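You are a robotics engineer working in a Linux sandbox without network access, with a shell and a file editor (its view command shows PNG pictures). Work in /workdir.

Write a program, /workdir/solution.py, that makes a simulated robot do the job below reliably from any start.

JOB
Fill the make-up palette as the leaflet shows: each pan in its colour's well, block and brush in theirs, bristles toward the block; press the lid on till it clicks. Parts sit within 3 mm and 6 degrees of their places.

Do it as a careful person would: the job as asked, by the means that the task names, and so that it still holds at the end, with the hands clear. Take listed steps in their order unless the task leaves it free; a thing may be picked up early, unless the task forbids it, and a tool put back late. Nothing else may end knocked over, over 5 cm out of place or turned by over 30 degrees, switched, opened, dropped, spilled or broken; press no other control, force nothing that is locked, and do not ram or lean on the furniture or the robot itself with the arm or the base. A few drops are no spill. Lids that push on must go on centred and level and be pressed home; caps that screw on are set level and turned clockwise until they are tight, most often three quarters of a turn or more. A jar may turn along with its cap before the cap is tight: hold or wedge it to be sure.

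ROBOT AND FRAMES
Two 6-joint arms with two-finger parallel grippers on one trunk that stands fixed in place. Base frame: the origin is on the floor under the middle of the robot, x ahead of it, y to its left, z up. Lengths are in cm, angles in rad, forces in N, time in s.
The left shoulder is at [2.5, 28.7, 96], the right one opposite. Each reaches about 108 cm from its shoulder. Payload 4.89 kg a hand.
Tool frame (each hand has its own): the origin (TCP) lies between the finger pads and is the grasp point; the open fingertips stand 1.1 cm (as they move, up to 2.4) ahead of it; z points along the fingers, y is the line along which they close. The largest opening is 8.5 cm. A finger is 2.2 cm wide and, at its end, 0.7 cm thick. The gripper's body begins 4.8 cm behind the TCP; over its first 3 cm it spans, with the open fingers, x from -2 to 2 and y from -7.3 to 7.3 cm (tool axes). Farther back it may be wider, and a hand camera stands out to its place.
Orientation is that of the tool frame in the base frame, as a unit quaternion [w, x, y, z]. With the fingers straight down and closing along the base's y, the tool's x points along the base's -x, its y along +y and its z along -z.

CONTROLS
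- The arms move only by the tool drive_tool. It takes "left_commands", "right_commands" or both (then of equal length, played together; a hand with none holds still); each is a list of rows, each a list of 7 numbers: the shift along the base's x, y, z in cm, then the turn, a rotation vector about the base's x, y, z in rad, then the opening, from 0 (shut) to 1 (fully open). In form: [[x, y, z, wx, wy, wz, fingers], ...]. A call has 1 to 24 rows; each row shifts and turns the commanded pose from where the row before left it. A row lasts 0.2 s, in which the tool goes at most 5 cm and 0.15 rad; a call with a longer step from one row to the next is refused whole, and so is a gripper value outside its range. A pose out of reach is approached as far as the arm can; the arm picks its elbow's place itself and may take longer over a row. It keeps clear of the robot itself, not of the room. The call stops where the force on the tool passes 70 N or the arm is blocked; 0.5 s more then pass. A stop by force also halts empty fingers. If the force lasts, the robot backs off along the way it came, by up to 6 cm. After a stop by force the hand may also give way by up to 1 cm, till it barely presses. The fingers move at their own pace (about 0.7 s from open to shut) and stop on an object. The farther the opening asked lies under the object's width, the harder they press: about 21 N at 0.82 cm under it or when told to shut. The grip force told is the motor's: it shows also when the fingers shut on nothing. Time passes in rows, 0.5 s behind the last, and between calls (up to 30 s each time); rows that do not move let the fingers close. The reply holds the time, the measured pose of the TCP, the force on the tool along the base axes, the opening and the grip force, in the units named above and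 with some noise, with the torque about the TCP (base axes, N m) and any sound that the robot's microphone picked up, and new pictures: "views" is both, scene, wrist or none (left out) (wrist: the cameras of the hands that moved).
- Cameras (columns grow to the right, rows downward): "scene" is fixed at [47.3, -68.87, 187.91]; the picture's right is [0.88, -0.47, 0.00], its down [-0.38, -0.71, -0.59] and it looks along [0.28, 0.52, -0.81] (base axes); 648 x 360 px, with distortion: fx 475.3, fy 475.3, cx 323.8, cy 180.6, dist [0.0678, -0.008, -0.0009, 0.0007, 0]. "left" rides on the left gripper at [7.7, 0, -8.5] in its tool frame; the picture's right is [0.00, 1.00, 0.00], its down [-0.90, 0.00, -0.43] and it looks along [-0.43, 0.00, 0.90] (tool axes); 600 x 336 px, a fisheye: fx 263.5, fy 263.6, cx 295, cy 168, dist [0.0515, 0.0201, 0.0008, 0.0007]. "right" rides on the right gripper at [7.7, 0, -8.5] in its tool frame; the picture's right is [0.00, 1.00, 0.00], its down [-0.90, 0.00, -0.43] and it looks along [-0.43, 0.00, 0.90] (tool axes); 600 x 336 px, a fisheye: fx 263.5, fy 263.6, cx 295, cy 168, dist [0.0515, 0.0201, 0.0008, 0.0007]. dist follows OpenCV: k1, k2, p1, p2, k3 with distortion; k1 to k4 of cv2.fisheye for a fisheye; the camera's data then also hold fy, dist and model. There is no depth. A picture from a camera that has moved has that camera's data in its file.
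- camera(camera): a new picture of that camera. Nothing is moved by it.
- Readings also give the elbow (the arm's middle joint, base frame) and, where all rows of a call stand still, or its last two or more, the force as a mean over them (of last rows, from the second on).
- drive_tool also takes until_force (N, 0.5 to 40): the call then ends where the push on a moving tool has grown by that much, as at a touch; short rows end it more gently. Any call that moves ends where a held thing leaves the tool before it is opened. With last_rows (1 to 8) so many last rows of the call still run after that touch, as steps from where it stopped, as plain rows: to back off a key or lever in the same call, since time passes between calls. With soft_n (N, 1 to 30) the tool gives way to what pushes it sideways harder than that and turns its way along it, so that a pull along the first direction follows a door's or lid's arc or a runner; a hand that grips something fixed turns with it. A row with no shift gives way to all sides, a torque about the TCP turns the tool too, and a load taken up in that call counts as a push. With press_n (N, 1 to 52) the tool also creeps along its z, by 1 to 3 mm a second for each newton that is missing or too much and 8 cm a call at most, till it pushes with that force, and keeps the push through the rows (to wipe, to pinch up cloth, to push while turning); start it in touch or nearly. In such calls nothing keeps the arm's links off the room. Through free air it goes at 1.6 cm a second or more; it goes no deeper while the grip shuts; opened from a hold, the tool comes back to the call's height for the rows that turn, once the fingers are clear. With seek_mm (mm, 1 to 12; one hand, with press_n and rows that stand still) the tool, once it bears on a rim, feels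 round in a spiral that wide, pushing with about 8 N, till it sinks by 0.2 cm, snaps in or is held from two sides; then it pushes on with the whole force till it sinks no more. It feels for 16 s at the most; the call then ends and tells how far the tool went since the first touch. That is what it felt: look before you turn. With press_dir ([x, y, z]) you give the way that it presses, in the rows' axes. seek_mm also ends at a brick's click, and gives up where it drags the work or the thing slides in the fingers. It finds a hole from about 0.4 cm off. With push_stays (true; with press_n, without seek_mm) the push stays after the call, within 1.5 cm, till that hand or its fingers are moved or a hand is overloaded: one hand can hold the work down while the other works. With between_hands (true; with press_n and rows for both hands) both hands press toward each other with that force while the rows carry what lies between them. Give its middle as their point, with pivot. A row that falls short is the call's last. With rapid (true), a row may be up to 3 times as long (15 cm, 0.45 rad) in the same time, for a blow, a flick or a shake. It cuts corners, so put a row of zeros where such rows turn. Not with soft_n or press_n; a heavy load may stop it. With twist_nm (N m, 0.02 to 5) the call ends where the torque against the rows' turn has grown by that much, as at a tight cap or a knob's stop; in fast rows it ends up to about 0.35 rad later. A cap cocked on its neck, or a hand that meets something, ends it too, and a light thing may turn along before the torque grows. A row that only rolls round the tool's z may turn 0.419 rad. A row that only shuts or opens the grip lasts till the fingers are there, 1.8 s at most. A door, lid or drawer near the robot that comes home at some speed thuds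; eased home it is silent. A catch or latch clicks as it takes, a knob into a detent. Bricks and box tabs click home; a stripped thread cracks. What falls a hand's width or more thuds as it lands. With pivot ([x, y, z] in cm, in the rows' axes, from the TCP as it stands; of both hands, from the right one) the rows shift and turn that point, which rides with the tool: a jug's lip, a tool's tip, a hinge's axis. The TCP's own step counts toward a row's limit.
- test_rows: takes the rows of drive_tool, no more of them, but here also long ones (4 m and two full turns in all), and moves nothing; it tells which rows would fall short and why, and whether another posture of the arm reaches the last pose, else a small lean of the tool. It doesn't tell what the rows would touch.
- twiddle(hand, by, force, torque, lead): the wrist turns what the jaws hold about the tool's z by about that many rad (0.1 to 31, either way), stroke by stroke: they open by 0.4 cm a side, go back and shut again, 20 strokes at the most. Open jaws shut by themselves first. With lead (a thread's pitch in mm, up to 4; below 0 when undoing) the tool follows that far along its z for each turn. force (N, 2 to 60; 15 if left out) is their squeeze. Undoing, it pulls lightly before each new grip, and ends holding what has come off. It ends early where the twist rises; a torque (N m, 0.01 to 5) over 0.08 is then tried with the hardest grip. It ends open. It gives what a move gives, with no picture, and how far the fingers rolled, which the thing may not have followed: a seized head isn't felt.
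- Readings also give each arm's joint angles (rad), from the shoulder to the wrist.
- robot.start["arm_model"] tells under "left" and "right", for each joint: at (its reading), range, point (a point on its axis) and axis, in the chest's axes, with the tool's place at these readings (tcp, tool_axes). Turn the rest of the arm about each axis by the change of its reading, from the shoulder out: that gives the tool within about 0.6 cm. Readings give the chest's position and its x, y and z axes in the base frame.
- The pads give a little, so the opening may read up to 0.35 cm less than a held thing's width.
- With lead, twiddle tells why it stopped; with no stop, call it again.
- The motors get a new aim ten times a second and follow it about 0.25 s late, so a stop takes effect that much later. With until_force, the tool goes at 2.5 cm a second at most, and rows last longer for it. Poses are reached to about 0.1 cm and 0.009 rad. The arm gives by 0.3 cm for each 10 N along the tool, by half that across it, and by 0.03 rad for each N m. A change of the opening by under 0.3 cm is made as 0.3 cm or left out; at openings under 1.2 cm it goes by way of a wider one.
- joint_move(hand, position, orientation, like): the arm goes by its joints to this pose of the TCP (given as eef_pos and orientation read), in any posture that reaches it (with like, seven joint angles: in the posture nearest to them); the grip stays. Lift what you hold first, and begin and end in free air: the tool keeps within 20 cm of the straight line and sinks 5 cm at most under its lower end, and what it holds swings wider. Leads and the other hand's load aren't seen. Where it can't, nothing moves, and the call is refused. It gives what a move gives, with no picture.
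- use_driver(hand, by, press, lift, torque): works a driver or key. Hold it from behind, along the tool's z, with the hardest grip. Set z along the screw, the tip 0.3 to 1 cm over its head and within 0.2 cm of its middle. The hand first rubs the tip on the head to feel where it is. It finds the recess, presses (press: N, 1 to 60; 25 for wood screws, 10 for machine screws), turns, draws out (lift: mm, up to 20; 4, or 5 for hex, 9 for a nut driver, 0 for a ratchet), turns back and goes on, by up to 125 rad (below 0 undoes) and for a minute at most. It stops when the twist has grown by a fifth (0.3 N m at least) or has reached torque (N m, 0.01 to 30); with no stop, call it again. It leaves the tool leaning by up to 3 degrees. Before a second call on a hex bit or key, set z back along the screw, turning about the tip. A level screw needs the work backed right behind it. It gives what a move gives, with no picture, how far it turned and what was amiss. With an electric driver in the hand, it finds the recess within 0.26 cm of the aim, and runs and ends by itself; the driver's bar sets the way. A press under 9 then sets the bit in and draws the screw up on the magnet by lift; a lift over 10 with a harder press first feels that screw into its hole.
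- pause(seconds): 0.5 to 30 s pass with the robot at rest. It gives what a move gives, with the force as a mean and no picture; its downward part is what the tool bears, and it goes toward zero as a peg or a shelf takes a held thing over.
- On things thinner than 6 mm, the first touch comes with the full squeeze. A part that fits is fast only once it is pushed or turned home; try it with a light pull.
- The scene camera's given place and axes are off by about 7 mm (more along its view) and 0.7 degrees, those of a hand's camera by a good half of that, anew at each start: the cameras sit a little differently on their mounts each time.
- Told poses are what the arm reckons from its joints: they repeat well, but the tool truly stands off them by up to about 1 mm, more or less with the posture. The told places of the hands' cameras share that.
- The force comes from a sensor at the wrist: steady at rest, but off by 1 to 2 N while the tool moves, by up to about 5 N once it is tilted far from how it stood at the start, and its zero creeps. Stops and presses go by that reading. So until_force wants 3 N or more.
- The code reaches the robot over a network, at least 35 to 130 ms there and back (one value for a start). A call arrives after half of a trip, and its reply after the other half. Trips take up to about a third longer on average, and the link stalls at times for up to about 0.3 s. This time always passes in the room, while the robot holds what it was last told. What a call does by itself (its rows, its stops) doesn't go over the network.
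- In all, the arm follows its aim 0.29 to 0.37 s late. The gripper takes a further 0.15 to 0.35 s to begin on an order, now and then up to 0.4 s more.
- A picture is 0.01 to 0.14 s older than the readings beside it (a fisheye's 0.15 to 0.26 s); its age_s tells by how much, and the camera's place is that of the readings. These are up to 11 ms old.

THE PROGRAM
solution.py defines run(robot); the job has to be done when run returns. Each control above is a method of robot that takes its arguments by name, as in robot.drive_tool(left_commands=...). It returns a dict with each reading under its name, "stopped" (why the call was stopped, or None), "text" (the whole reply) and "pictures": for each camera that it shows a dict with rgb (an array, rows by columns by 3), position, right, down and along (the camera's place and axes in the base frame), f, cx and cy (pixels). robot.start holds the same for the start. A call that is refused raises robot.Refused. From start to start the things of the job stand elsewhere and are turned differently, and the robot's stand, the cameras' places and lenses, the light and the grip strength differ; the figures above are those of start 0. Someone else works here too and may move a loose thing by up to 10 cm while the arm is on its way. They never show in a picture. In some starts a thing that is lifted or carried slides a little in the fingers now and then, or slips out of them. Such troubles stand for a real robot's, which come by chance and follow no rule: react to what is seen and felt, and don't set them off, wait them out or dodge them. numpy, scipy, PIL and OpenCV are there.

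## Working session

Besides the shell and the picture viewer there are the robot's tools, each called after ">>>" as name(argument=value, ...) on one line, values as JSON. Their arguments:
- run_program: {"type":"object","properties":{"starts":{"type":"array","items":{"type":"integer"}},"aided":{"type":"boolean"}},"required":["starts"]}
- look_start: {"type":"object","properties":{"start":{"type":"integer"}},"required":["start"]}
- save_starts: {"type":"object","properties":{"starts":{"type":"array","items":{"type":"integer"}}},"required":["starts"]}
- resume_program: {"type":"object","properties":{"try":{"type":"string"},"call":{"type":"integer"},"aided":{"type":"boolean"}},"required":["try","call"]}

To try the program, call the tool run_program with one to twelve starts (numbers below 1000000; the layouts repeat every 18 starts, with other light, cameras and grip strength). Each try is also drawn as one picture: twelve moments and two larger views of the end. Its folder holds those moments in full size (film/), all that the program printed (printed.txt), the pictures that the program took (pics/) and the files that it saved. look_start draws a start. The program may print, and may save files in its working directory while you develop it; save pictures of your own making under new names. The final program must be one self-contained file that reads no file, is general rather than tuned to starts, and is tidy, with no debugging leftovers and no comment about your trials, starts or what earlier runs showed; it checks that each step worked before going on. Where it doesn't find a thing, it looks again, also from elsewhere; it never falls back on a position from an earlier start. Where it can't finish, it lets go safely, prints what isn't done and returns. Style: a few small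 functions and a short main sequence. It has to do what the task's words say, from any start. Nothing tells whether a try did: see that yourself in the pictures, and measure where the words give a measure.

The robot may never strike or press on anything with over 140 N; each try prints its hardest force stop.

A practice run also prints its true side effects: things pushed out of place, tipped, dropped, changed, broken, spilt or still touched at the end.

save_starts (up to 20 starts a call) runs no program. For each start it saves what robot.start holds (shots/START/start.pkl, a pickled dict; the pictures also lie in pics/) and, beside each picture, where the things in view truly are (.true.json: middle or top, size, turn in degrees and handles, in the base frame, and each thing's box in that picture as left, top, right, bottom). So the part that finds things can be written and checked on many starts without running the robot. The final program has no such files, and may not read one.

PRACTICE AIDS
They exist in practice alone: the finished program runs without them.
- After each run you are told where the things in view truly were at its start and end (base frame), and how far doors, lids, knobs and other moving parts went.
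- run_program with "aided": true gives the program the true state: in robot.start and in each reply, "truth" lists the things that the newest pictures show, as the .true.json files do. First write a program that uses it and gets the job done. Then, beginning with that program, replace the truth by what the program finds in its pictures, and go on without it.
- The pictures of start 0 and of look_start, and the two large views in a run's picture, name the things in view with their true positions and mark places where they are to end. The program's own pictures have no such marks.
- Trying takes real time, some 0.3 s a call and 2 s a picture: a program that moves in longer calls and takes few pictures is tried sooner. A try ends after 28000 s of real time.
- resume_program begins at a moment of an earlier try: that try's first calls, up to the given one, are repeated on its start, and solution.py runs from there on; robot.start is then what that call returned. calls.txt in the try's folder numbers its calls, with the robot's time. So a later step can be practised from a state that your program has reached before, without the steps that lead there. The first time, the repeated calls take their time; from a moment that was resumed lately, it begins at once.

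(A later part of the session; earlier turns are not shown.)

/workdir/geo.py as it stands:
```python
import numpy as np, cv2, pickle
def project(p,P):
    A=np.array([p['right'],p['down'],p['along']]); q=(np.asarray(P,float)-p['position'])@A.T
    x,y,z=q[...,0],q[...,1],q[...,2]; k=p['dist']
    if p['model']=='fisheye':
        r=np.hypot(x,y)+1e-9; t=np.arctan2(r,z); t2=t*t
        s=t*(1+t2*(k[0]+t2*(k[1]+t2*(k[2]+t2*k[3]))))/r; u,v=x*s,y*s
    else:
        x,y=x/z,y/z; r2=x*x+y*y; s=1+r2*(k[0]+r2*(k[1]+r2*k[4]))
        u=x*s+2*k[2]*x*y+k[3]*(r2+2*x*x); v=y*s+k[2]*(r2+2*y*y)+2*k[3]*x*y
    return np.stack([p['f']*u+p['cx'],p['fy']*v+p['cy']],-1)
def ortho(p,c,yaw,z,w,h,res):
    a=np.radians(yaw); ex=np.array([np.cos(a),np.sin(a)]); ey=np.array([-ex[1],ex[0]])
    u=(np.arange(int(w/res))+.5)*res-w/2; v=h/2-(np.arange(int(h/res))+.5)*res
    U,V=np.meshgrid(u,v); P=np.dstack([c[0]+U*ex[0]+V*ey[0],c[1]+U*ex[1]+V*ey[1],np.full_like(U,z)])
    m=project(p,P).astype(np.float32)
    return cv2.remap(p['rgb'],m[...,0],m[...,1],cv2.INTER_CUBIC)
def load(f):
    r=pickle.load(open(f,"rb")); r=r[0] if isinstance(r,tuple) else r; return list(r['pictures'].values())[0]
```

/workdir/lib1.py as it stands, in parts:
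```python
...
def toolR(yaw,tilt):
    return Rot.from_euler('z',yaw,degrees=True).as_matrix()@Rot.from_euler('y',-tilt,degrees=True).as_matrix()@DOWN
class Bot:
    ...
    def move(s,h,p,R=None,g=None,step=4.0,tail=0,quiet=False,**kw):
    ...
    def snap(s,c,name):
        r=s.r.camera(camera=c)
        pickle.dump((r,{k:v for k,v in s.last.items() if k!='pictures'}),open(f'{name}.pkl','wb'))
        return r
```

```bash
cd /workdir; d=$(ls -d runs/*/ | tail -1); echo $d; cut -c1-400 $d/printed.txt
```

```text
runs/005_start7/
move left [88. 15. 84.] err [-0.13  0.06 -0.1 ] rot [ 0.     0.004 -0.002] t 3.2 F [-0.6, -0.4, -0.3] T [0.06, -0.1, 0.01] gap 8.51 0.0  []
move left [88.  15.  82.5] err [-0.07  0.07 -0.03] rot [0. 0. 0.] t 5.4 F [-0.1, -0.2, 0.4] T [0.03, -0.03, 0.01] gap 8.51 0.1  []
move left [88.  15.  82.5] err [-0.07  0.05 -0.09] rot [0.    0.002 0.   ] t 7.5 F [0.1, -0.4, 0.1] T [0.06, 0.0, 0.01] gap 8.51 0.0  []
move left [88.  15.  82.5] err [-0.08  0.05 -0.07] rot [0.    0.002 0.   ] t 9.7 F [-0.2, -0.8, 0.1] T [0.13, -0.03, 0.01] gap 8.51 0.0  []
move left [88.  15.  82.5] err [-0.07  0.06 -0.09] rot [0. 0. 0.] t 11.9 F [0.5, -0.2, 1.1] T [0.05, 0.07, 0.0] gap 8.51 0.1  []
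move left [88.  15.  82.5] err [-0.06  0.06 -0.07] rot [0. 0. 0.] t 13.8 F [0.4, -0.3, 0.5] T [0.05, 0.05, 0.01] gap 8.51 0.1  []
move left [88.  15.  82.5] err [-0.07  0.05 -0.05] rot [0. 0. 0.] t 15.9 F [0.5, -0.6, -0.2] T [0.08, 0.06, 0.01] gap 8.51 0.1  []
move left [88.02 15.02 82.5 ] err [-0.05  0.06 -0.06] rot [0.    0.002 0.   ] t 18.2 F [0.3, -0.4, 0.7] T [0.05, 0.04, 0.0] gap 8.51 0.0  []
move left [88.04 15.04 82.5 ] err [-0.08  0.04 -0.05] rot [0. 0. 0.] t 20.4 F [0.3, -0.4, 0.4] T [0.05, 0.05, 0.01] gap 8.51 0.1  []
move left [88.06 15.06 82.5 ] err [-0.04  0.08 -0.11] rot [0.    0.002 0.   ] t 22.5 F [0.3, -0.1, 0.4] T [0.0, 0.03, 0.01] gap 8.51 0.2  []
move left [88.08 15.08 82.5 ] err [-0.08  0.08 -0.05] rot [0. 0. 0.] t 24.7 F [0.5, -0.4, 0.7] T [0.06, 0.08, 0.01] gap 8.51 0.1  []
move left [88.1 15.1 82.5] err [-0.05  0.06 -0.1 ] rot [0.    0.002 0.   ] t 26.9 F [0.2, -0.3, 0.4] T [0.04, 0.02, 0.02] gap 8.51 0.0  []
move left [88.1 15.1 82.4] err [-0.07  0.05 -0.09] rot [0. 0. 0.] t 27.7 F [-0.1, -0.6, 0.7] T [0.09, -0.01, 0.02] gap 8.51 0.0  []
move left [88.1 15.1 82.3] err [-0.08  0.04 -0.07] rot [0. 0. 0.] t 28.6 F [0.0, -0.3, 0.6] T [0.05, -0.01, 0.01] gap 8.51 0.1  []
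move left [88.1 15.1 82.2] err [-0.07  0.05 -0.09] rot [0. 0. 0.] t 29.5 F [0.0, -0.2, 0.1] T [0.03, -0.01, 0.01] gap 8.51 0.0  []
move left [88.1 15.1 82.1] err [-0.08  0.05 -0.1 ] rot [0. 0. 0.] t 30.4 F [-0.3, -0.6, -0.2] T [0.08, -0.06, 0.01] gap 8.51 0.1  []
move left [88.1 15.1 82. ] err [-0.08  0.05 -0.06] rot [0. 0. 0.] t 31.4 F [-0.1, -0.2, -0.4] T [0.03, -0.03, 0.01] gap 8.51 0.1  []
move left [88.1 15.1 81.9] err [-0.08  0.06 -0.01] rot [0. 0. 0.] t 32.3 F [-0.1, -0.4, 0.3] T [0.06, -0.02, 0.02] gap 8.51 0.1  []
move left [88.1 15.1 81.8] err [-0.05  0.05 -0.06] rot [0. 0. 0.] t 33.2 F [0.1, -0.2, 0.8] T [0.02, 0.02, 0.02] gap 8.51 0.1  []
move left [88.1 15.1 81.7] err [-0.06  0.05 -0.07] rot [0. 0. 0.] t 34.0 F [0.0, -0.4, 0.7] T [0.05, -0.01, 0.01] gap 8.51 0.1  []
===== teal (0, 0)
move left [81.1 38.2 82. ] err [ 0.01  0.01 -0.08] rot [ 0.    -0.002 -0.001] t 37.0 F [0.0, -0.7, -0.1] T [0.1, -0.01, 0.0] gap 4.25 0.0  []
move left [81.1  38.2  77.41] err [-0.02  0.09 -0.05] rot [-0.002 -0.002 -0.001] t 39.4 F [-0.2, -0.5, -0.2] T [0.08, -0.04, 0.01] gap 4.25 0.1  []
move left [81.1  38.2  77.41] err [-0.02  0.09 -0.04] rot [-0.002 -0.002 -0.001] t 41.3 F [-0.4, -0.7, 0.0] T [0.09, -0.06, 0.02] gap 2.81 30.9  []
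move left [81.1 38.2 82. ] err [-0.04  0.08 -0.13] rot [-0.002 -0.002 -0.001] t 42.6 F [0.2, -0.8, 0.2] T [0.12, 0.02, -0.01] gap 2.81 30.4  []
move left [83.93 19.66 82.  ] err [-0.04  0.04 -0.13] rot [0.002 0.    0.001] t 44.3 F [-0.3, 0.2, -0.5] T [-0.03, -0.03, -0.01] gap 2.81 30.8  []
move left [83.93 19.66 78.51] err [-0.04  0.07 -0.09] rot [0.002 0.    0.001] t 45.6 F [0.4, -0.7, 0.1] T [0.1, 0.06, 0.01] gap 2.81 30.9  []
move left [83.93 19.66 77.21] err [-0.03  0.    0.85] rot [ 0.     0.    -0.001] t 47.6 F [0.2, -1.8, 0.1] T [0.04, -0.08, -0.01] gap 2.81 30.6 stopped in row 7 (left hand): the force on the tool changed  ["stopped in row 7 (left hand)=the force on the tool changed by as much as was asked; the commanded pose now lies on the row's line, as far along as the tool got"]
[83.89, 19.7, 78.13] [-0.4, -0.5, 0.0] [{'name': 'palette case', 'centre': [88.4, 14.6, 75.0], 'size': [24.4, 15.2, 2.0], 'yaw': -90.0, 'tilt': 0, 'foot_top_z': [74.0, 76.0]}, {'name': 'teal pan', 'centre': [84.0, 19.7, 75.8], 'size': [2.8, 2.8, 1.3], 'yaw': -90.0, 'tilt': 0, 'foot_top_z': [75.2, 76.5]}]
move left [83.9  19.66 77.46] err [-0.01 -0.01  0.24] rot [ 0.002 -0.002  0.001] t 50.5 F [-1.1, -0.4, 3.5] T [0.03, -0.04, 0.01] gap 2.81 30.8  []
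move left [83.9  19.66 77.46] err [0.01 0.02 0.07] rot [ 0.002 -0.002  0.001] t 52.4 F [-0.7, -0.7, 0.5] T [0.07, -0.09, 0.0] gap 3.59 0.0  []
move left [83.93 19.66 82.  ] err [-0.03  0.04  0.07] rot [ 0.002 -0.002  0.001] t 53.7 F [-0.2, 0.0, 0.0] T [0.0, -0.02, -0.01] gap 3.59 0.1  []
[{'name': 'palette case', 'centre': [88.4, 14.6, 75.0], 'size': [24.4, 15.2, 2.0], 'yaw': -90.0, 'tilt': 0, 'foot_top_z': [74.0, 76.0]}, {'name': 'teal pan', 'centre': [84.0, 19.7, 75.4], 'size': [2.8, 2.8, 1.3], 'yaw': -90.0, 'tilt': 0, 'foot_top_z': [74.7, 76.0]}]
===== red (0.1, 0)
move left [86.9 38.2 82. ] err [-0.05  0.04  0.04] rot [-0.004 -0.    -0.001] t 55.5 F [-0.4, -0.6, -0.2] T [0.1, -0.07, 0.01] gap 4.29 0.0  []
move left [86.9  38.2  77.41] err [0.03 0.05 0.01] rot [-0.002 -0.002 -0.001] t 56.9 F [-0.1, -0.3, 0.4] T [0.04, -0.01, 0.01] gap 4.29 0.0  []
move left [86.9  38.2  77.41] err [0.   0.07 0.03] rot [-0.002 -0.002 -0.001] t 58.9 F [0.2, -0.1, 0.4] T [0.01, 0.04, 0.01] gap 2.81 31.2  []
move left [86.9 38.2 82. ] err [-0.02  0.05  0.06] rot [-0.002 -0.002 -0.001] t 60.1 F [-0.3, -0.7, -0.3] T [0.09, -0.05, -0.02] gap 2.81 30.4  []
move left [88.46 15.29 82.  ] err [-0.02 -0.03  0.09] rot [ 0.    -0.004  0.001] t 62.1 F [-0.2, -0.2, 0.1] T [0.02, -0.03, 0.0] gap 2.81 30.7  []
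move left [88.46 15.29 78.51] err [0.   0.03 0.05] rot [-0.002 -0.002  0.001] t 63.4 F [0.4, -0.7, 0.3] T [0.1, 0.06, 0.01] gap 2.81 30.3  []
move left [88.46 15.29 77.21] err [0.   0.01 0.98] rot [-0.002 -0.002  0.001] t 65.5 F [-0.3, -0.3, 1.4] T [0.03, 0.01, 0.0] gap 2.81 30.9 stopped in row 8 (left hand): the force on the tool changed  ["stopped in row 8 (left hand)=the force on the tool changed by as much as was asked; the commanded pose now lies on the row's line, as far along as the tool got"]
[88.46, 15.3, 78.19] [-0.2, -0.3, 0.4] [{'name': 'palette case', 'centre': [88.4, 14.6, 75.0], 'size': [24.4, 15.2, 2.0], 'yaw': -90.0, 'tilt': 0, 'foot_top_z': [74.0, 76.0]}, {'name': 'red pan', 'centre': [88.5, 15.3, 75.8], 'size': [2.8, 2.8, 1.3], 'yaw': -89.0, 'tilt': 0, 'foot_top_z': [75.2, 76.5]}]
move left [88.46 15.3  77.59] err [-0.02 -0.03  0.56] rot [-0.002 -0.006  0.001] t 68.5 F [-4.0, 0.3, 11.0] T [0.02, -0.02, -0.05] gap 2.81 30.8  []
move left [88.46 15.3  77.59] err [-0.02 -0.05  0.16] rot [-0.002 -0.002  0.001] t 71.0 F [-0.3, -0.4, 0.8] T [0.05, -0.04, 0.01] gap 3.59 0.0  []
move left [88.46 15.29 82.  ] err [-0.03  0.01 -0.01] rot [-0.002 -0.002  0.001] t 72.3 F [0.2, -0.1, 0.3] T [0.01, 0.03, -0.02] gap 3.59 0.1  []
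[{'name': 'palette case', 'centre': [88.4, 14.6, 75.0], 'size': [24.4, 15.2, 2.0], 'yaw': -90.0, 'tilt': 0, 'foot_top_z': [74.0, 76.0]}, {'name': 'red pan', 'centre': [88.5, 15.3, 75.4], 'size': [2.8, 2.8, 1.3], 'yaw': -89.0, 'tilt': 0, 'foot_top_z': [74.7, 76.0]}]
===== yellow (0, 0.12)
move left [75.3 44.8 82. ] err [-0.03  0.07 -0.02] rot [-0.002 -0.006 -0.004] t 74.9 F [0.1, -0.4, 0.4] T [0.08, 0.0, -0.01] gap 4.29 0.1  []
move left [75.3  44.8  77.41] err [-0.05  0.01 -0.01] rot [ 0.    -0.004 -0.004] t 76.3 F [0.3, -0.3, 0.3] T [0.04, 0.04, 0.0] gap 4.29 0.0  []
move left [75.3  44.8  77.41] err [-0.02  0.05  0.01] rot [ 0.    -0.004 -0.004] t 78.5 F [0.4, -0.6, 0.8] T [0.1, 0.06, 0.0] gap 2.81 31.3  []
move left [75.3 44.8 82. ] err [-0.05  0.04 -0.01] rot [ 0.    -0.002 -0.004] t 79.8 F [-0.1, -0.1, -0.2] T [0.01, -0.02, -0.03] gap 2.81 30.6  []
move left [88.29 24.21 82.  ] err [ 0.02  0.02 -0.03] rot [0.    0.    0.005] t 81.9 F [0.2, 0.1, -0.2] T [-0.03, 0.03, -0.01] gap 2.81 31.1  []
move left [88.29 24.21 78.51] err [-0.    0.02 -0.01] rot [ 0.     0.    -0.003] t 83.2 F [-0.5, -0.3, 1.0] T [0.03, -0.07, 0.01] gap 2.81 31.1  []
move left [88.29 24.21 77.21] err [0.03 0.03 1.06] rot [ 0.     0.    -0.003] t 85.1 F [0.2, 0.0, 1.2] T [0.0, 0.02, 0.0] gap 2.81 31.0 stopped in row 6 (left hand): the force on the tool changed  ["stopped in row 6 (left hand)=the force on the tool changed by as much as was asked; the commanded pose now lies on the row's line, as far along as the tool got"]
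[88.32, 24.24, 78.28] [-0.1, -0.3, 0.6] [{'name': 'palette case', 'centre': [88.4, 14.6, 75.0], 'size': [24.4, 15.2, 2.0], 'yaw': -90.0, 'tilt': 0, 'foot_top_z': [74.0, 76.0]}, {'name': 'yellow pan', 'centre': [88.4, 24.2, 75.9], 'size': [2.8, 2.8, 1.3], 'yaw': -90.0, 'tilt': 0, 'foot_top_z': [75.2, 76.6]}]
move left [88.32 24.24 77.67] err [ 0.03 -0.01  0.58] rot [ 0.004  0.    -0.003] t 88.1 F [-2.2, 0.0, 11.6] T [0.11, 0.1, 0.02] gap 2.81 31.2  []
move left [88.32 24.24 77.67] err [ 0.02 -0.01  0.59] rot [ 0.006  0.    -0.003] t 90.7 F [0.0, -0.2, 0.8] T [0.02, -0.01, 0.0] gap 3.59 0.1  []
move left [88.29 24.21 82.  ] err [ 0.04 -0.03 -0.02] rot [ 0.006  0.    -0.003] t 92.0 F [0.3, 0.3, 0.1] T [-0.04, 0.04, -0.01] gap 3.59 0.0  []
[{'name': 'palette case', 'centre': [88.4, 14.6, 75.0], 'size': [24.4, 15.2, 2.0], 'yaw': -90.0, 'tilt': 0, 'foot_top_z': [74.0, 76.0]}, {'name': 'yellow pan', 'centre': [88.4, 24.2, 75.7], 'size': [2.8, 2.8, 1.3], 'yaw': -90.0, 'tilt': 12, 'foot_top_z': [74.7, 76.6]}]
===== blue (0.2, 0)
move left [73.5 37.6 82. ] err [-0.05  0.07 -0.05] rot [-0.002 -0.008 -0.002] t 93.7 F [0.6, -0.1, -0.2] T [0.03, 0.08, 0.0] gap 4.29 0.1  []
move left [73.5  37.6  77.41] err [-0.03  0.03 -0.03] rot [ 0.    -0.004 -0.002] t 95.2 F [0.0, -0.9, 0.6] T [0.12, -0.01, 0.01] gap 4.29 0.0  []
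move left [73.5  37.6  77.41] err [-0.02  0.03 -0.01] rot [ 0.    -0.006 -0.002] t 97.3 F [0.3, -0.9, 0.7] T [0.12, 0.02, 0.01] gap 2.81 31.0  []
move left [73.5 37.6 82. ] err [-0.04  0.04 -0.01] rot [ 0.    -0.004 -0.002] t 98.6 F [-0.3, 0.0, -0.6] T [0.02, -0.07, -0.02] gap 2.81 31.1  []
move left [84.16 15.26 82.  ] err [-0.07  0.14 -0.02] rot [-0.002 -0.002  0.001] t 101.6 F [0.4, 0.3, 0.0] T [-0.04, 0.06, 0.0] gap 2.81 31.2  []
move left [84.16 15.26 78.51] err [ 0.01  0.07 -0.03] rot [-0.002 -0.002  0.001] t 103.8 F [-0.1, -0.2, 0.2] T [0.01, -0.02, 0.01] gap 2.81 30.3  []
move left [84.16 15.26 77.21] err [0.   0.03 0.96] rot [-0.002 -0.002  0.001] t 105.8 F [-0.4, -0.3, 1.1] T [0.02, 0.0, 0.0] gap 2.81 30.7 stopped in row 7 (left hand): the force on the tool changed  ["stopped in row 7 (left hand)=the force on the tool changed by as much as was asked; the commanded pose now lies on the row's line, as far along as the tool got"]
[84.16, 15.29, 78.17] [-0.5, -0.8, 0.3] [{'name': 'palette case', 'centre': [88.4, 14.6, 75.0], 'size': [24.4, 15.2, 2.0], 'yaw': -90.0, 'tilt': 0, 'foot_top_z': [74.0, 76.0]}, {'name': 'blue pan', 'centre': [84.1, 15.3, 75.8], 'size': [2.8, 2.8, 1.3], 'yaw': -90.0, 'tilt': 0, 'foot_top_z': [75.2, 76.5]}]
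move left [84.16 15.29 77.57] err [-0.03 -0.03  0.55] rot [-0.002 -0.006 -0.001] t 108.8 F [-4.2, 0.2, 10.8] T [0.05, -0.03, -0.05] gap 2.81 31.0  []
move left [84.16 15.29 77.57] err [-0.05 -0.04  0.56] rot [-0.004 -0.006 -0.001] t 111.1 F [-0.3, -0.4, 0.6] T [0.04, -0.05, 0.0] gap 3.59 0.0  []
move left [84.16 15.26 82.  ] err [-0.05 -0.01 -0.02] rot [ 0.004  0.    -0.001] t 112.4 F [0.2, 0.3, -0.3] T [-0.04, 0.02, -0.01] gap 3.59 0.1  []
[{'name': 'palette case', 'centre': [88.4, 14.6, 75.0], 'size': [24.4, 15.2, 2.0], 'yaw': -90.0, 'tilt': 0, 'foot_top_z': [74.0, 76.0]}, {'name': 'blue pan', 'centre': [84.0, 15.3, 75.4], 'size': [2.8, 2.8, 1.3], 'yaw': -90.0, 'tilt': 0, 'foot_top_z': [74.7, 76.0]}]
===== black (0, 0.22)
move left [85.1 44.4 82. ] err [-0.01  0.   -0.06] rot [-0.004  0.002  0.005] t 114.9 F [0.4, -0.3, 0.0] T [0.04, 0.04, 0.0] gap 4.29 0.1  []
move left [85.1  44.4  77.41] err [ 0.02 -0.01 -0.03] rot [-0.002  0.002  0.005] t 116.4 F [-0.4, -0.5, 0.3] T [0.07, -0.07, 0.01] gap 4.29 0.1  []
move left [85.1  44.4  77.41] err [ 0.02 -0.01 -0.02] rot [-0.002  0.002  0.005] t 118.3 F [0.0, -0.1, 0.3] T [0.0, 0.0, 0.01] gap 2.81 30.7  []
move left [85.1 44.4 82. ] err [-0.01 -0.03 -0.05] rot [-0.002  0.002  0.005] t 119.6 F [-0.1, -0.3, 0.0] T [0.03, -0.02, -0.02] gap 2.81 30.6  []
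move left [92.79 11.14 82.  ] err [-0.1  -0.15 -0.02] rot [-0.002 -0.004 -0.003] t 122.2 F [0.2, 0.4, 0.4] T [-0.06, 0.04, 0.0] gap 2.81 30.5  []
move left [92.79 11.14 78.51] err [ 0.   -0.06 -0.01] rot [-0.002 -0.002 -0.001] t 123.5 F [-0.4, -0.1, 0.2] T [0.01, -0.06, 0.0] gap 2.81 31.0  []
move left [92.79 11.14 77.21] err [-0.04 -0.06  1.02] rot [-0.002 -0.002 -0.001] t 125.4 F [0.3, -0.6, 1.3] T [0.1, 0.07, 0.01] gap 2.81 30.6 stopped in row 7 (left hand): the force on the tool changed  ["stopped in row 7 (left hand)=the force on the tool changed by as much as was asked; the commanded pose now lies on the row's line, as far along as the tool got"]
[92.76, 11.08, 78.23] [0.3, -0.4, 1.1] [{'name': 'palette case', 'centre': [88.4, 14.6, 75.0], 'size': [24.4, 15.2, 2.0], 'yaw': -90.0, 'tilt': 0, 'foot_top_z': [74.0, 76.0]}, {'name': 'black pan', 'centre': [92.8, 11.1, 75.9], 'size': [2.8, 2.8, 1.3], 'yaw': 0.0, 'tilt': 0, 'foot_top_z': [75.2, 76.6]}]
move left [92.75 11.08 77.63] err [0.   0.   0.58] rot [ 0.002 -0.004  0.001] t 128.3 F [0.5, -0.8, 10.4] T [0.2, 0.17, 0.01] gap 2.81 30.9  []
move left [92.75 11.08 77.63] err [-0.01  0.    0.61] rot [-0.002 -0.002  0.001] t 130.7 F [0.6, -0.6, 1.1] T [0.09, 0.08, 0.01] gap 3.59 0.0  []
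move left [92.79 11.14 82.  ] err [-0.06 -0.02 -0.08] rot [-0.002 -0.002  0.001] t 132.0 F [0.3, 0.1, 0.4] T [-0.01, 0.02, -0.01] gap 3.59 0.0  []
[{'name': 'palette case', 'centre': [88.4, 14.6, 75.0], 'size': [24.4, 15.2, 2.0], 'yaw': -90.0, 'tilt': 0, 'foot_top_z': [74.0, 76.0]}, {'name': 'black pan', 'centre': [92.9, 11.0, 75.7], 'size': [2.8, 2.8, 1.3], 'yaw': 1.0, 'tilt': 12, 'foot_top_z': [74.7, 76.6]}]
===== beige (0.15, 0.15)
move left [80.4 52.3 82. ] err [-0.07 -0.01 -0.01] rot [-0.006  0.003  0.   ] t 135.2 F [0.2, -0.2, 0.2] T [0.03, 0.01, 0.0] gap 4.29 0.1  []
move left [80.4  52.3  77.01] err [-0.03 -0.01  0.32] rot [-0.01   0.001 -0.002] t 136.7 F [-2.9, 0.0, 9.0] T [-0.3, 0.0, -0.03] gap 4.33 1.3  []
move left [80.4  52.3  77.01] err [0.02 0.04 0.63] rot [-0.004 -0.     0.004] t 139.0 F [-3.4, -0.3, 14.7] T [0.05, 0.1, 0.02] gap 0.0 20.9  []
move left [80.4 52.3 82. ] err [-0.07 -0.02 -0.06] rot [-0.006 -0.001  0.004] t 140.0 F [-0.5, -0.5, 0.1] T [0.06, -0.07, -0.02] gap 0.0 22.4 stopped in row 3 (left hand): the held thing left the tool;  ['stopped in row 3 (left hand)=the held thing left the tool; the commanded pose is now the measured one']
move left [92.87 19.87 82.  ] err [-0.1  -0.11  0.06] rot [-0.006  0.002  0.003] t 142.5 F [-0.3, 0.1, -0.1] T [-0.02, -0.05, 0.0] gap 0.0 22.3  []
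move left [92.87 19.87 78.51] err [-0.07 -0.    0.05] rot [-0.006 -0.     0.003] t 143.8 F [-0.4, -0.5, 0.3] T [0.08, -0.06, 0.0] gap 0.0 22.6  []
move left [92.87 19.87 77.21] err [-0.03 -0.04  0.05] rot [-0.006 -0.     0.003] t 147.1 F [0.5, -0.8, 1.0] T [0.11, 0.07, 0.01] gap 0.0 22.5  []
[92.84, 19.83, 77.27] [0.2, -0.7, 1.2] [{'name': 'palette case', 'centre': [88.4, 14.6, 75.0], 'size': [24.4, 15.2, 2.0], 'yaw': -90.0, 'tilt': 0, 'foot_top_z': [74.0, 76.0]}, {'name': 'beige pan', 'centre': [80.4, 52.1, 74.6], 'size': [2.8, 2.8, 1.3], 'yaw': -169.0, 'tilt': 0, 'foot_top_z': [74.0, 75.3]}]
move left [92.87 19.87 76.61] err [-0.01 -0.02  0.48] rot [-0.006 -0.     0.003] t 150.1 F [-1.7, -0.2, 8.1] T [0.12, 0.07, -0.01] gap 0.0 21.5  []
move left [92.87 19.87 76.61] err [ 0.03 -0.03  0.8 ] rot [-0.006 -0.004  0.003] t 154.8 F [-0.2, -0.7, 3.7] T [0.0, 0.08, -0.01] gap 3.29 0.0  []
move left [92.87 19.87 82.  ] err [-0.03 -0.    0.09] rot [-0.006 -0.004  0.003] t 156.9 F [0.6, 0.3, -0.4] T [-0.02, 0.07, -0.02] gap 3.59 0.1  []
[{'name': 'palette case', 'centre': [88.5, 14.8, 75.0], 'size': [24.4, 15.2, 2.0], 'yaw': -89.0, 'tilt': 0, 'foot_top_z': [74.0, 76.0]}, {'name': 'beige pan', 'centre': [80.4, 52.1, 74.6], 'size': [2.8, 2.8, 1.3], 'yaw': -169.0, 'tilt': 0, 'foot_top_z': [74.0, 75.3]}]
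```

```bash
cd /workdir; python3 -c "
import cv2,numpy as np
from geo import *
rows=[]
for c in ['teal','red','yellow','black']:
    ims=[cv2.resize(cv2.rotate(load(f'runs/005_start7/{c}{n}.pkl')['rgb'],cv2.ROTATE_180)[60:200,235:375],None,fx=2.5,fy=2.5,interpolation=cv2.INTER_CUBIC) for n in [0,1,2,4]]
    rows.append(np.hstack(ims))
cv2.imwrite('tmp/a.png',np.vstack(rows)[:,:,::-1])
"
```

```text
(no output)
```

View /workdir/tmp/a.png

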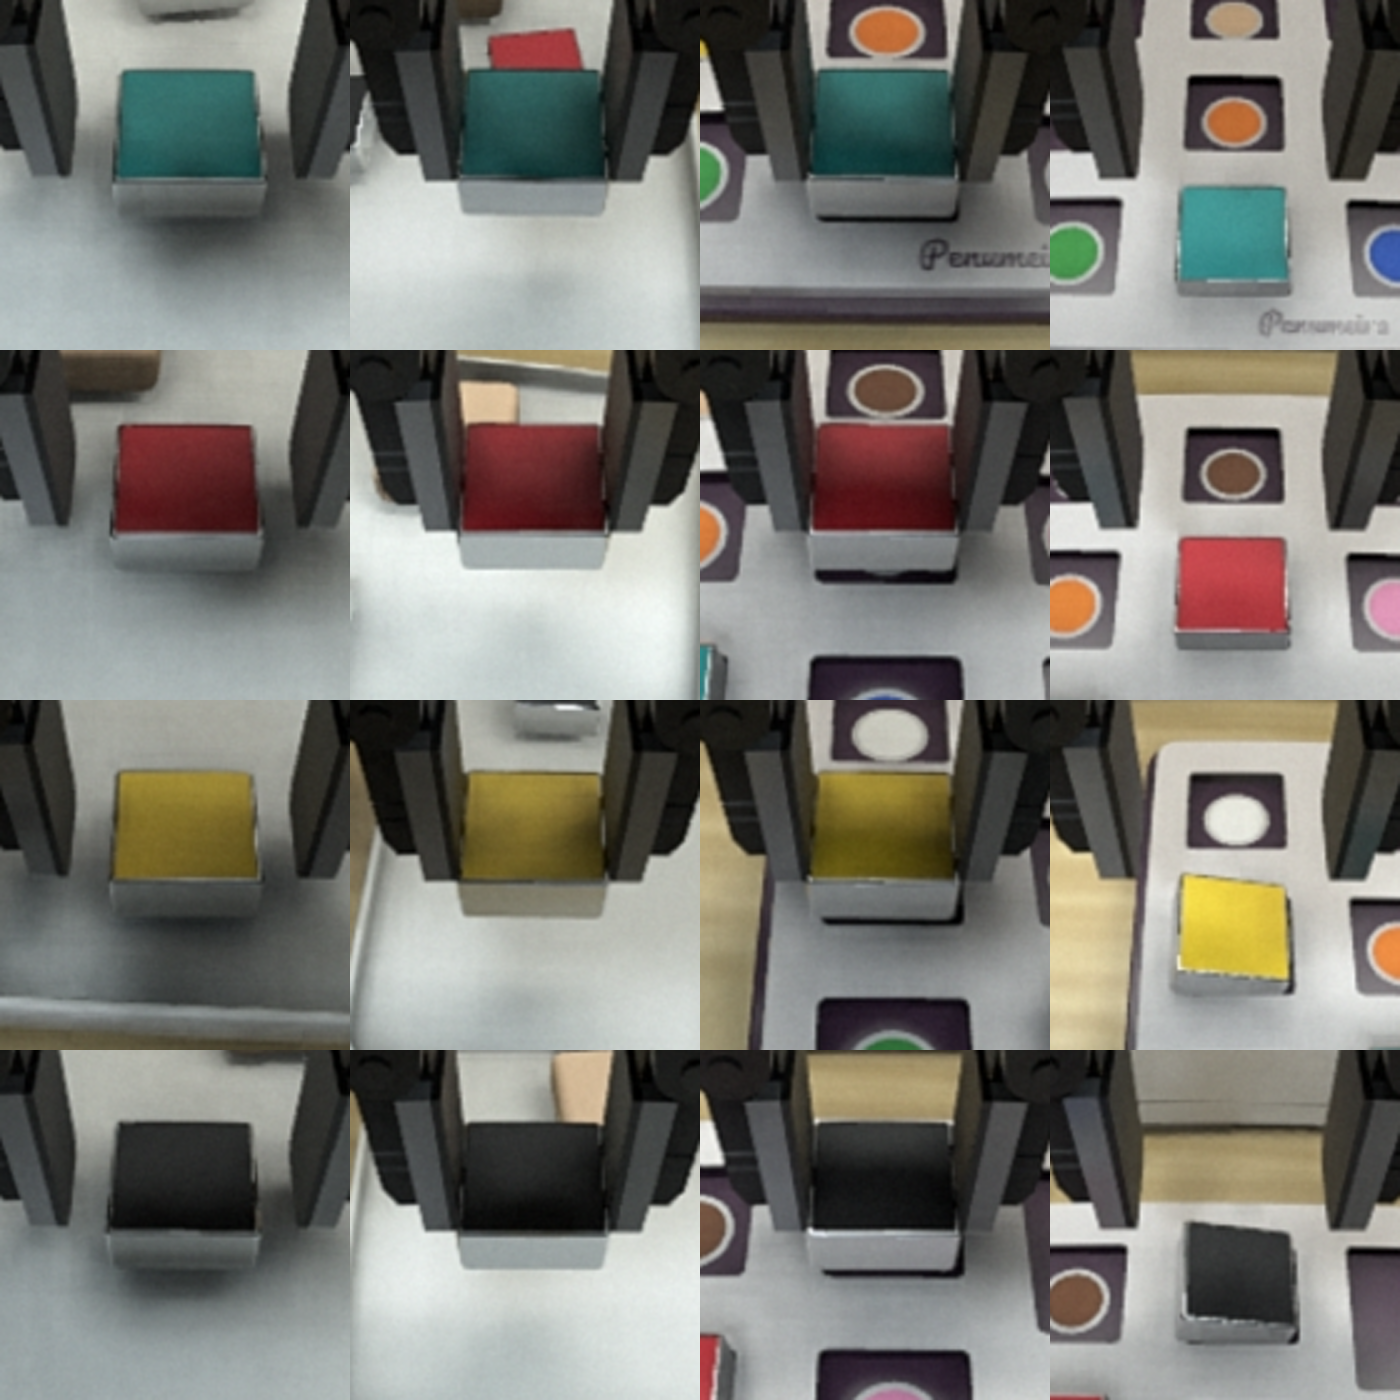

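```bash
cd /workdir; cat lib1.py > solution.py; cat >> solution.py <<'EOF'
def run(robot):
    b=Bot(robot); h='left'
    T={t['name']:t for t in robot.start['truth']}
    b.move(h,[80,25,95],toolR(0,10),g=1)
    for k,(p,yaw,tilt) in enumerate([((96,27,88),0,30),((98.5,27,86),0,30),((99,27,82.5),0,35),((99,18,82.5),0,35),((102,27,94),0,40),((102,18,94),0,40)]):
        b.move(h,p,toolR(yaw,tilt),tail=2,until_force=5); b.snap(h,f'leaf{k}')
    b.move(h,[88,10,84],toolR(0,10))
    for k,(p,yaw,tilt) in enumerate([((92,6,78),0,5),((88,6,78),0,0),((85.5,0,78),-90,0),((85.5,4,78),-90,0)]):
        b.move(h,[p[0],p[1],81],toolR(yaw,tilt));b.move(h,p,toolR(yaw,tilt),tail=2); b.snap(h,f'peg{k}'); b.move(h,[p[0],p[1],81],toolR(yaw,tilt))
    b.move(h,[80,15,86],toolR(0,0))
    for k,(p,yaw,tilt) in enumerate([((76,18.8,82),0,0),((70,18.8,82),0,0),((70,18.8,84),-90,0),((70,14,81),-90,0),((70,18.8,84),0,0),((70,18.8,84),90,0)]):
        b.move(h,p,toolR(yaw,tilt),tail=2); b.snap(h,f'lid{k}')
    b.move(h,[55,50,95],toolR(0,0))
    h='right'
    b.move(h,[85,-8,90],toolR(0,0))
    for k,(p,yaw,tilt) in enumerate([((95,-7.9,78.5),0,15),((90.6,-7.9,78.5),0,0),((90.6,-7.9,78.5),80,0)]):
        b.move(h,[p[0],p[1],81],toolR(yaw,tilt));b.move(h,p,toolR(yaw,tilt),tail=2); b.snap(h,f'brush{k}'); b.move(h,[p[0],p[1],81],toolR(yaw,tilt))
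EOF
```

```text
(no output)
```

>>> run_program(starts=[7], aided=true)

```text
start 7: the program ran to its end; ended at 85 s after 57 calls; force stops 0; side effects: none; picture: runs/006_start7/film.png
truly, at the start (base frame, cm): palette case middle [88.4, 14.6, 75.0], turned -90.0 degrees; white pan middle [83.7, -20.2, 74.6], turned -47.0 degrees; beige pan middle [80.4, 52.3, 74.6], turned -169.0 degrees; brown pan middle [80.0, -11.7, 75.0], turned -74.0 degrees; black pan middle [85.1, 44.4, 75.0], turned -1.0 degrees; yellow pan middle [75.3, 44.8, 75.0], turned -87.0 degrees; orange pan middle [85.8, -11.5, 75.0], turned -92.0 degrees; red pan middle [86.9, 38.2, 75.0], turned -81.0 degrees; pink pan middle [79.8, -5.1, 75.0], turned -98.0 degrees; green pan middle [85.6, -4.9, 75.0], turned -77.0 degrees; teal pan middle [81.1, 38.2, 75.0], turned -89.0 degrees; blue pan middle [73.5, 37.6, 75.0], turned -83.0 degrees; purple pan middle [74.0, -5.3, 75.0], turned -89.0 degrees; blending block middle [91.8, 41.5, 75.1], turned -84.0 degrees; lip brush middle [90.6, -7.9, 75.0], turned -4.0 degrees; palette lid middle [69.9, 18.8, 75.9], turned -92.0 degrees
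truly, at the end (base frame, cm): palette case middle [88.4, 14.6, 75.0], turned -90.0 degrees; white pan middle [83.7, -20.2, 74.6], turned -47.0 degrees; beige pan middle [80.4, 52.3, 74.6], turned -169.0 degrees; brown pan middle [80.0, -11.7, 75.0], turned -74.0 degrees; black pan middle [85.1, 44.4, 75.0], turned -1.0 degrees; yellow pan middle [75.3, 44.8, 75.0], turned -87.0 degrees; orange pan middle [85.8, -11.5, 75.0], turned -92.0 degrees; red pan middle [86.9, 38.2, 75.0], turned -81.0 degrees; pink pan middle [79.8, -5.1, 75.0], turned -98.0 degrees; green pan middle [85.6, -4.9, 75.0], turned -77.0 degrees; teal pan middle [81.1, 38.2, 75.0], turned -89.0 degrees; blue pan middle [73.5, 37.6, 75.0], turned -83.0 degrees; purple pan middle [74.0, -5.3, 75.0], turned -89.0 degrees; blending block middle [91.8, 41.5, 75.1], turned -84.0 degrees; lip brush middle [90.6, -7.9, 75.0], turned -4.0 degrees; palette lid middle [69.9, 18.8, 75.9], turned -92.0 degrees
.    -0.006  0.002] t 51.8 F [0.1, -0.2, 0.5] T [0.04, 0.0, -0.01] gap 8.51 0.0  []
move left [76.  18.8 82. ] err [-0.08  0.05  0.1 ] rot [ 0.    -0.006  0.   ] t 53.2 F [0.2, -0.5, 0.3] T [0.08, 0.01, 0.0] gap 8.51 0.0  []
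move left [70.  18.8 82. ] err [-0.04  0.06  0.11] rot [0.    0.002 0.   ] t 54.8 F [-0.1, -0.1, -0.1] T [0.02, 0.0, 0.0] gap 8.51 0.1  []
move left [70.  18.8 84. ] err [-0.1   0.07  0.08] rot [0.001 0.001 0.003] t 58.3 F [0.0, -0.3, -0.2] T [0.04, 0.0, -0.01] gap 8.51 0.1  []
move left [70. 14. 81.] err [-0.07  0.02  0.11] rot [0.001 0.001 0.003] t 59.9 F [-0.4, -0.2, 0.0] T [0.02, -0.05, 0.0] gap 8.51 0.0  []
move left [70.  18.8 84. ] err [0.   0.06 0.14] rot [ 0.    -0.004 -0.006] t 63.4 F [0.0, -0.9, 0.0] T [0.14, -0.01, -0.01] gap 8.51 0.1  []
move left [70.  18.8 84. ] err [0.   0.07 0.14] rot [-0.001 -0.004 -0.001] t 67.0 F [-0.4, -0.1, 0.2] T [0.03, -0.07, -0.01] gap 8.51 0.0  []
move left [55. 50. 95.] err [-0.07  0.03  0.17] rot [-0.002 -0.006  0.002] t 70.2 F [-0.1, -0.8, 0.2] T [0.13, -0.04, 0.0] gap 8.51 0.0  []
move right [85. -8. 90.] err [-0.03  0.01 -0.02] rot [-0.002  0.002  0.   ] t 72.7 F [-0.4, -0.3, -0.1] T [0.06, -0.07, -0.01] gap 8.51 0.1  []
move right [95.  -7.9 81. ] err [-0.01 -0.03 -0.04] rot [0.    0.005 0.   ] t 74.2 F [0.1, 0.7, -0.4] T [-0.11, 0.01, -0.02] gap 8.51 0.1  []
move right [95.  -7.9 78.5] err [ 0.   -0.01  0.  ] rot [0.    0.001 0.   ] t 75.4 F [0.3, 0.8, 0.0] T [-0.11, 0.07, -0.02] gap 8.51 0.2  []
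move right [95.  -7.9 81. ] err [-0.01 -0.03 -0.02] rot [0.    0.001 0.   ] t 76.4 F [0.3, 0.4, -1.0] T [-0.08, 0.03, -0.02] gap 8.51 0.0  []
move right [90.6 -7.9 81. ] err [ 0.04 -0.03  0.07] rot [-0.002 -0.004  0.   ] t 77.5 F [-0.2, -0.1, 0.1] T [0.01, -0.01, -0.01] gap 8.51 0.0  []
move right [90.6 -7.9 78.5] err [ 0.   -0.05  0.  ] rot [-0.004  0.     0.   ] t 78.7 F [0.0, -0.1, 0.1] T [0.01, 0.0, 0.0] gap 8.51 0.1  []
move right [90.6 -7.9 81. ] err [-0.01 -0.07  0.03] rot [-0.004 -0.002  0.   ] t 79.7 F [-0.2, 0.0, -0.5] T [0.02, -0.03, -0.01] gap 8.51 0.0  []
move right [90.6 -7.9 81. ] err [-0.02 -0.07  0.04] rot [ 0.001 -0.002  0.   ] t 82.3 F [-0.1, -0.1, -0.5] T [0.01, -0.02, -0.01] gap 8.51 0.0  []
move right [90.6 -7.9 78.5] err [-0.03 -0.06 -0.04] rot [ 0.001 -0.002 -0.002] t 83.6 F [-0.1, -0.2, -0.2] T [0.03, 0.0, 0.01] gap 8.51 0.1  []
move right [90.6 -7.9 81. ] err [-0.04 -0.06 -0.03] rot [ 0.001 -0.002 -0.002] t 84.6 F [0.2, 0.0, -0.7] T [0.0, 0.03, -0.01] gap 8.51 0.0  []
```

```bash
cd /workdir; d=$(ls -d runs/*/ | tail -1); echo $d; cut -c1-200 $d/printed.txt | head -12;  python3 -c "
import cv2,numpy as np
from geo import *
L=lambda n: cv2.resize(cv2.rotate(load(f'$d/{n}.pkl')['rgb'],cv2.ROTATE_180),None,fx=2,fy=2,interpolation=cv2.INTER_CUBIC)
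cv2.imwrite('tmp/a.png',np.vstack([L('leaf1'),L('leaf2')])[:,:,::-1])
cv2.imwrite('tmp/b.png',np.vstack([L('peg0'),L('peg2')])[:,:,::-1])
cv2.imwrite('tmp/c.png',np.vstack([L('lid0'),L('lid2')])[:,:,::-1])
cv2.imwrite('tmp/d.png',np.vstack([L('brush0'),L('brush2')])[:,:,::-1])
"
```

```text
runs/006_start7/
move left [80. 25. 95.] err [-0.04  0.02  0.  ] rot [0.002 0.004 0.   ] t 2.5 F [-0.1, -0.3, 0.3] T [0.05, 0.01, 0.0] gap 8.51 0.0  []
move left [96. 27. 88.] err [0.02 0.05 0.01] rot [-0.002  0.004 -0.001] t 10.6 F [0.3, -0.1, 0.9] T [0.03, 0.16, 0.02] gap 8.51 0.2  []
move left [98.5 27.  86. ] err [0.01 0.02 0.04] rot [-0.002  0.004 -0.001] t 13.0 F [0.3, 0.2, 1.3] T [-0.01, 0.17, 0.01] gap 8.51 0.1  []
move left [99.  27.  82.5] err [-0.02  0.06  0.02] rot [0.    0.002 0.   ] t 15.6 F [0.8, 0.1, 1.2] T [0.02, 0.25, 0.02] gap 8.51 0.0  []
move left [99.  18.  82.5] err [-0.03 -0.01  0.03] rot [0.    0.002 0.   ] t 20.3 F [1.3, 0.6, 1.6] T [-0.03, 0.33, -0.01] gap 8.51 0.0  []
move left [102.  27.  94.] err [-0.06  0.01  0.04] rot [ 0.    -0.002  0.   ] t 27.4 F [1.1, -0.2, 0.8] T [0.05, 0.25, 0.03] gap 8.51 0.0  []
move left [102.  18.  94.] err [0.02 0.01 0.  ] rot [ 0.001 -0.002 -0.002] t 32.1 F [1.5, 0.5, 1.8] T [-0.02, 0.39, -0.03] gap 8.51 0.0  []
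move left [88. 10. 84.] err [-0.02  0.05  0.05] rot [ 0.002 -0.004  0.   ] t 33.9 F [0.2, -0.2, -0.1] T [0.05, 0.05, 0.0] gap 8.51 0.0  []
move left [92.  6. 81.] err [-0.12 -0.01  0.08] rot [0.004 0.003 0.   ] t 35.0 F [0.0, -0.9, 0.1] T [0.12, 0.02, 0.01] gap 8.51 0.0  []
move left [92.  6. 78.] err [-0.03  0.07  0.01] rot [0.002 0.001 0.   ] t 36.2 F [0.1, -0.6, 0.4] T [0.09, 0.02, 0.02] gap 8.51 0.1  []
move left [92.  6. 81.] err [0.06 0.05 0.04] rot [0.002 0.001 0.   ] t 37.2 F [-0.2, -0.7, 0.4] T [0.1, 0.0, 0.01] gap 8.51 0.0  []
move left [88.  6. 81.] err [-0.02  0.05  0.04] rot [-0.002 -0.002  0.   ] t 38.1 F [0.2, 0.2, -0.3] T [0.0, 0.04, 0.0] gap 8.51 0.0  []
```

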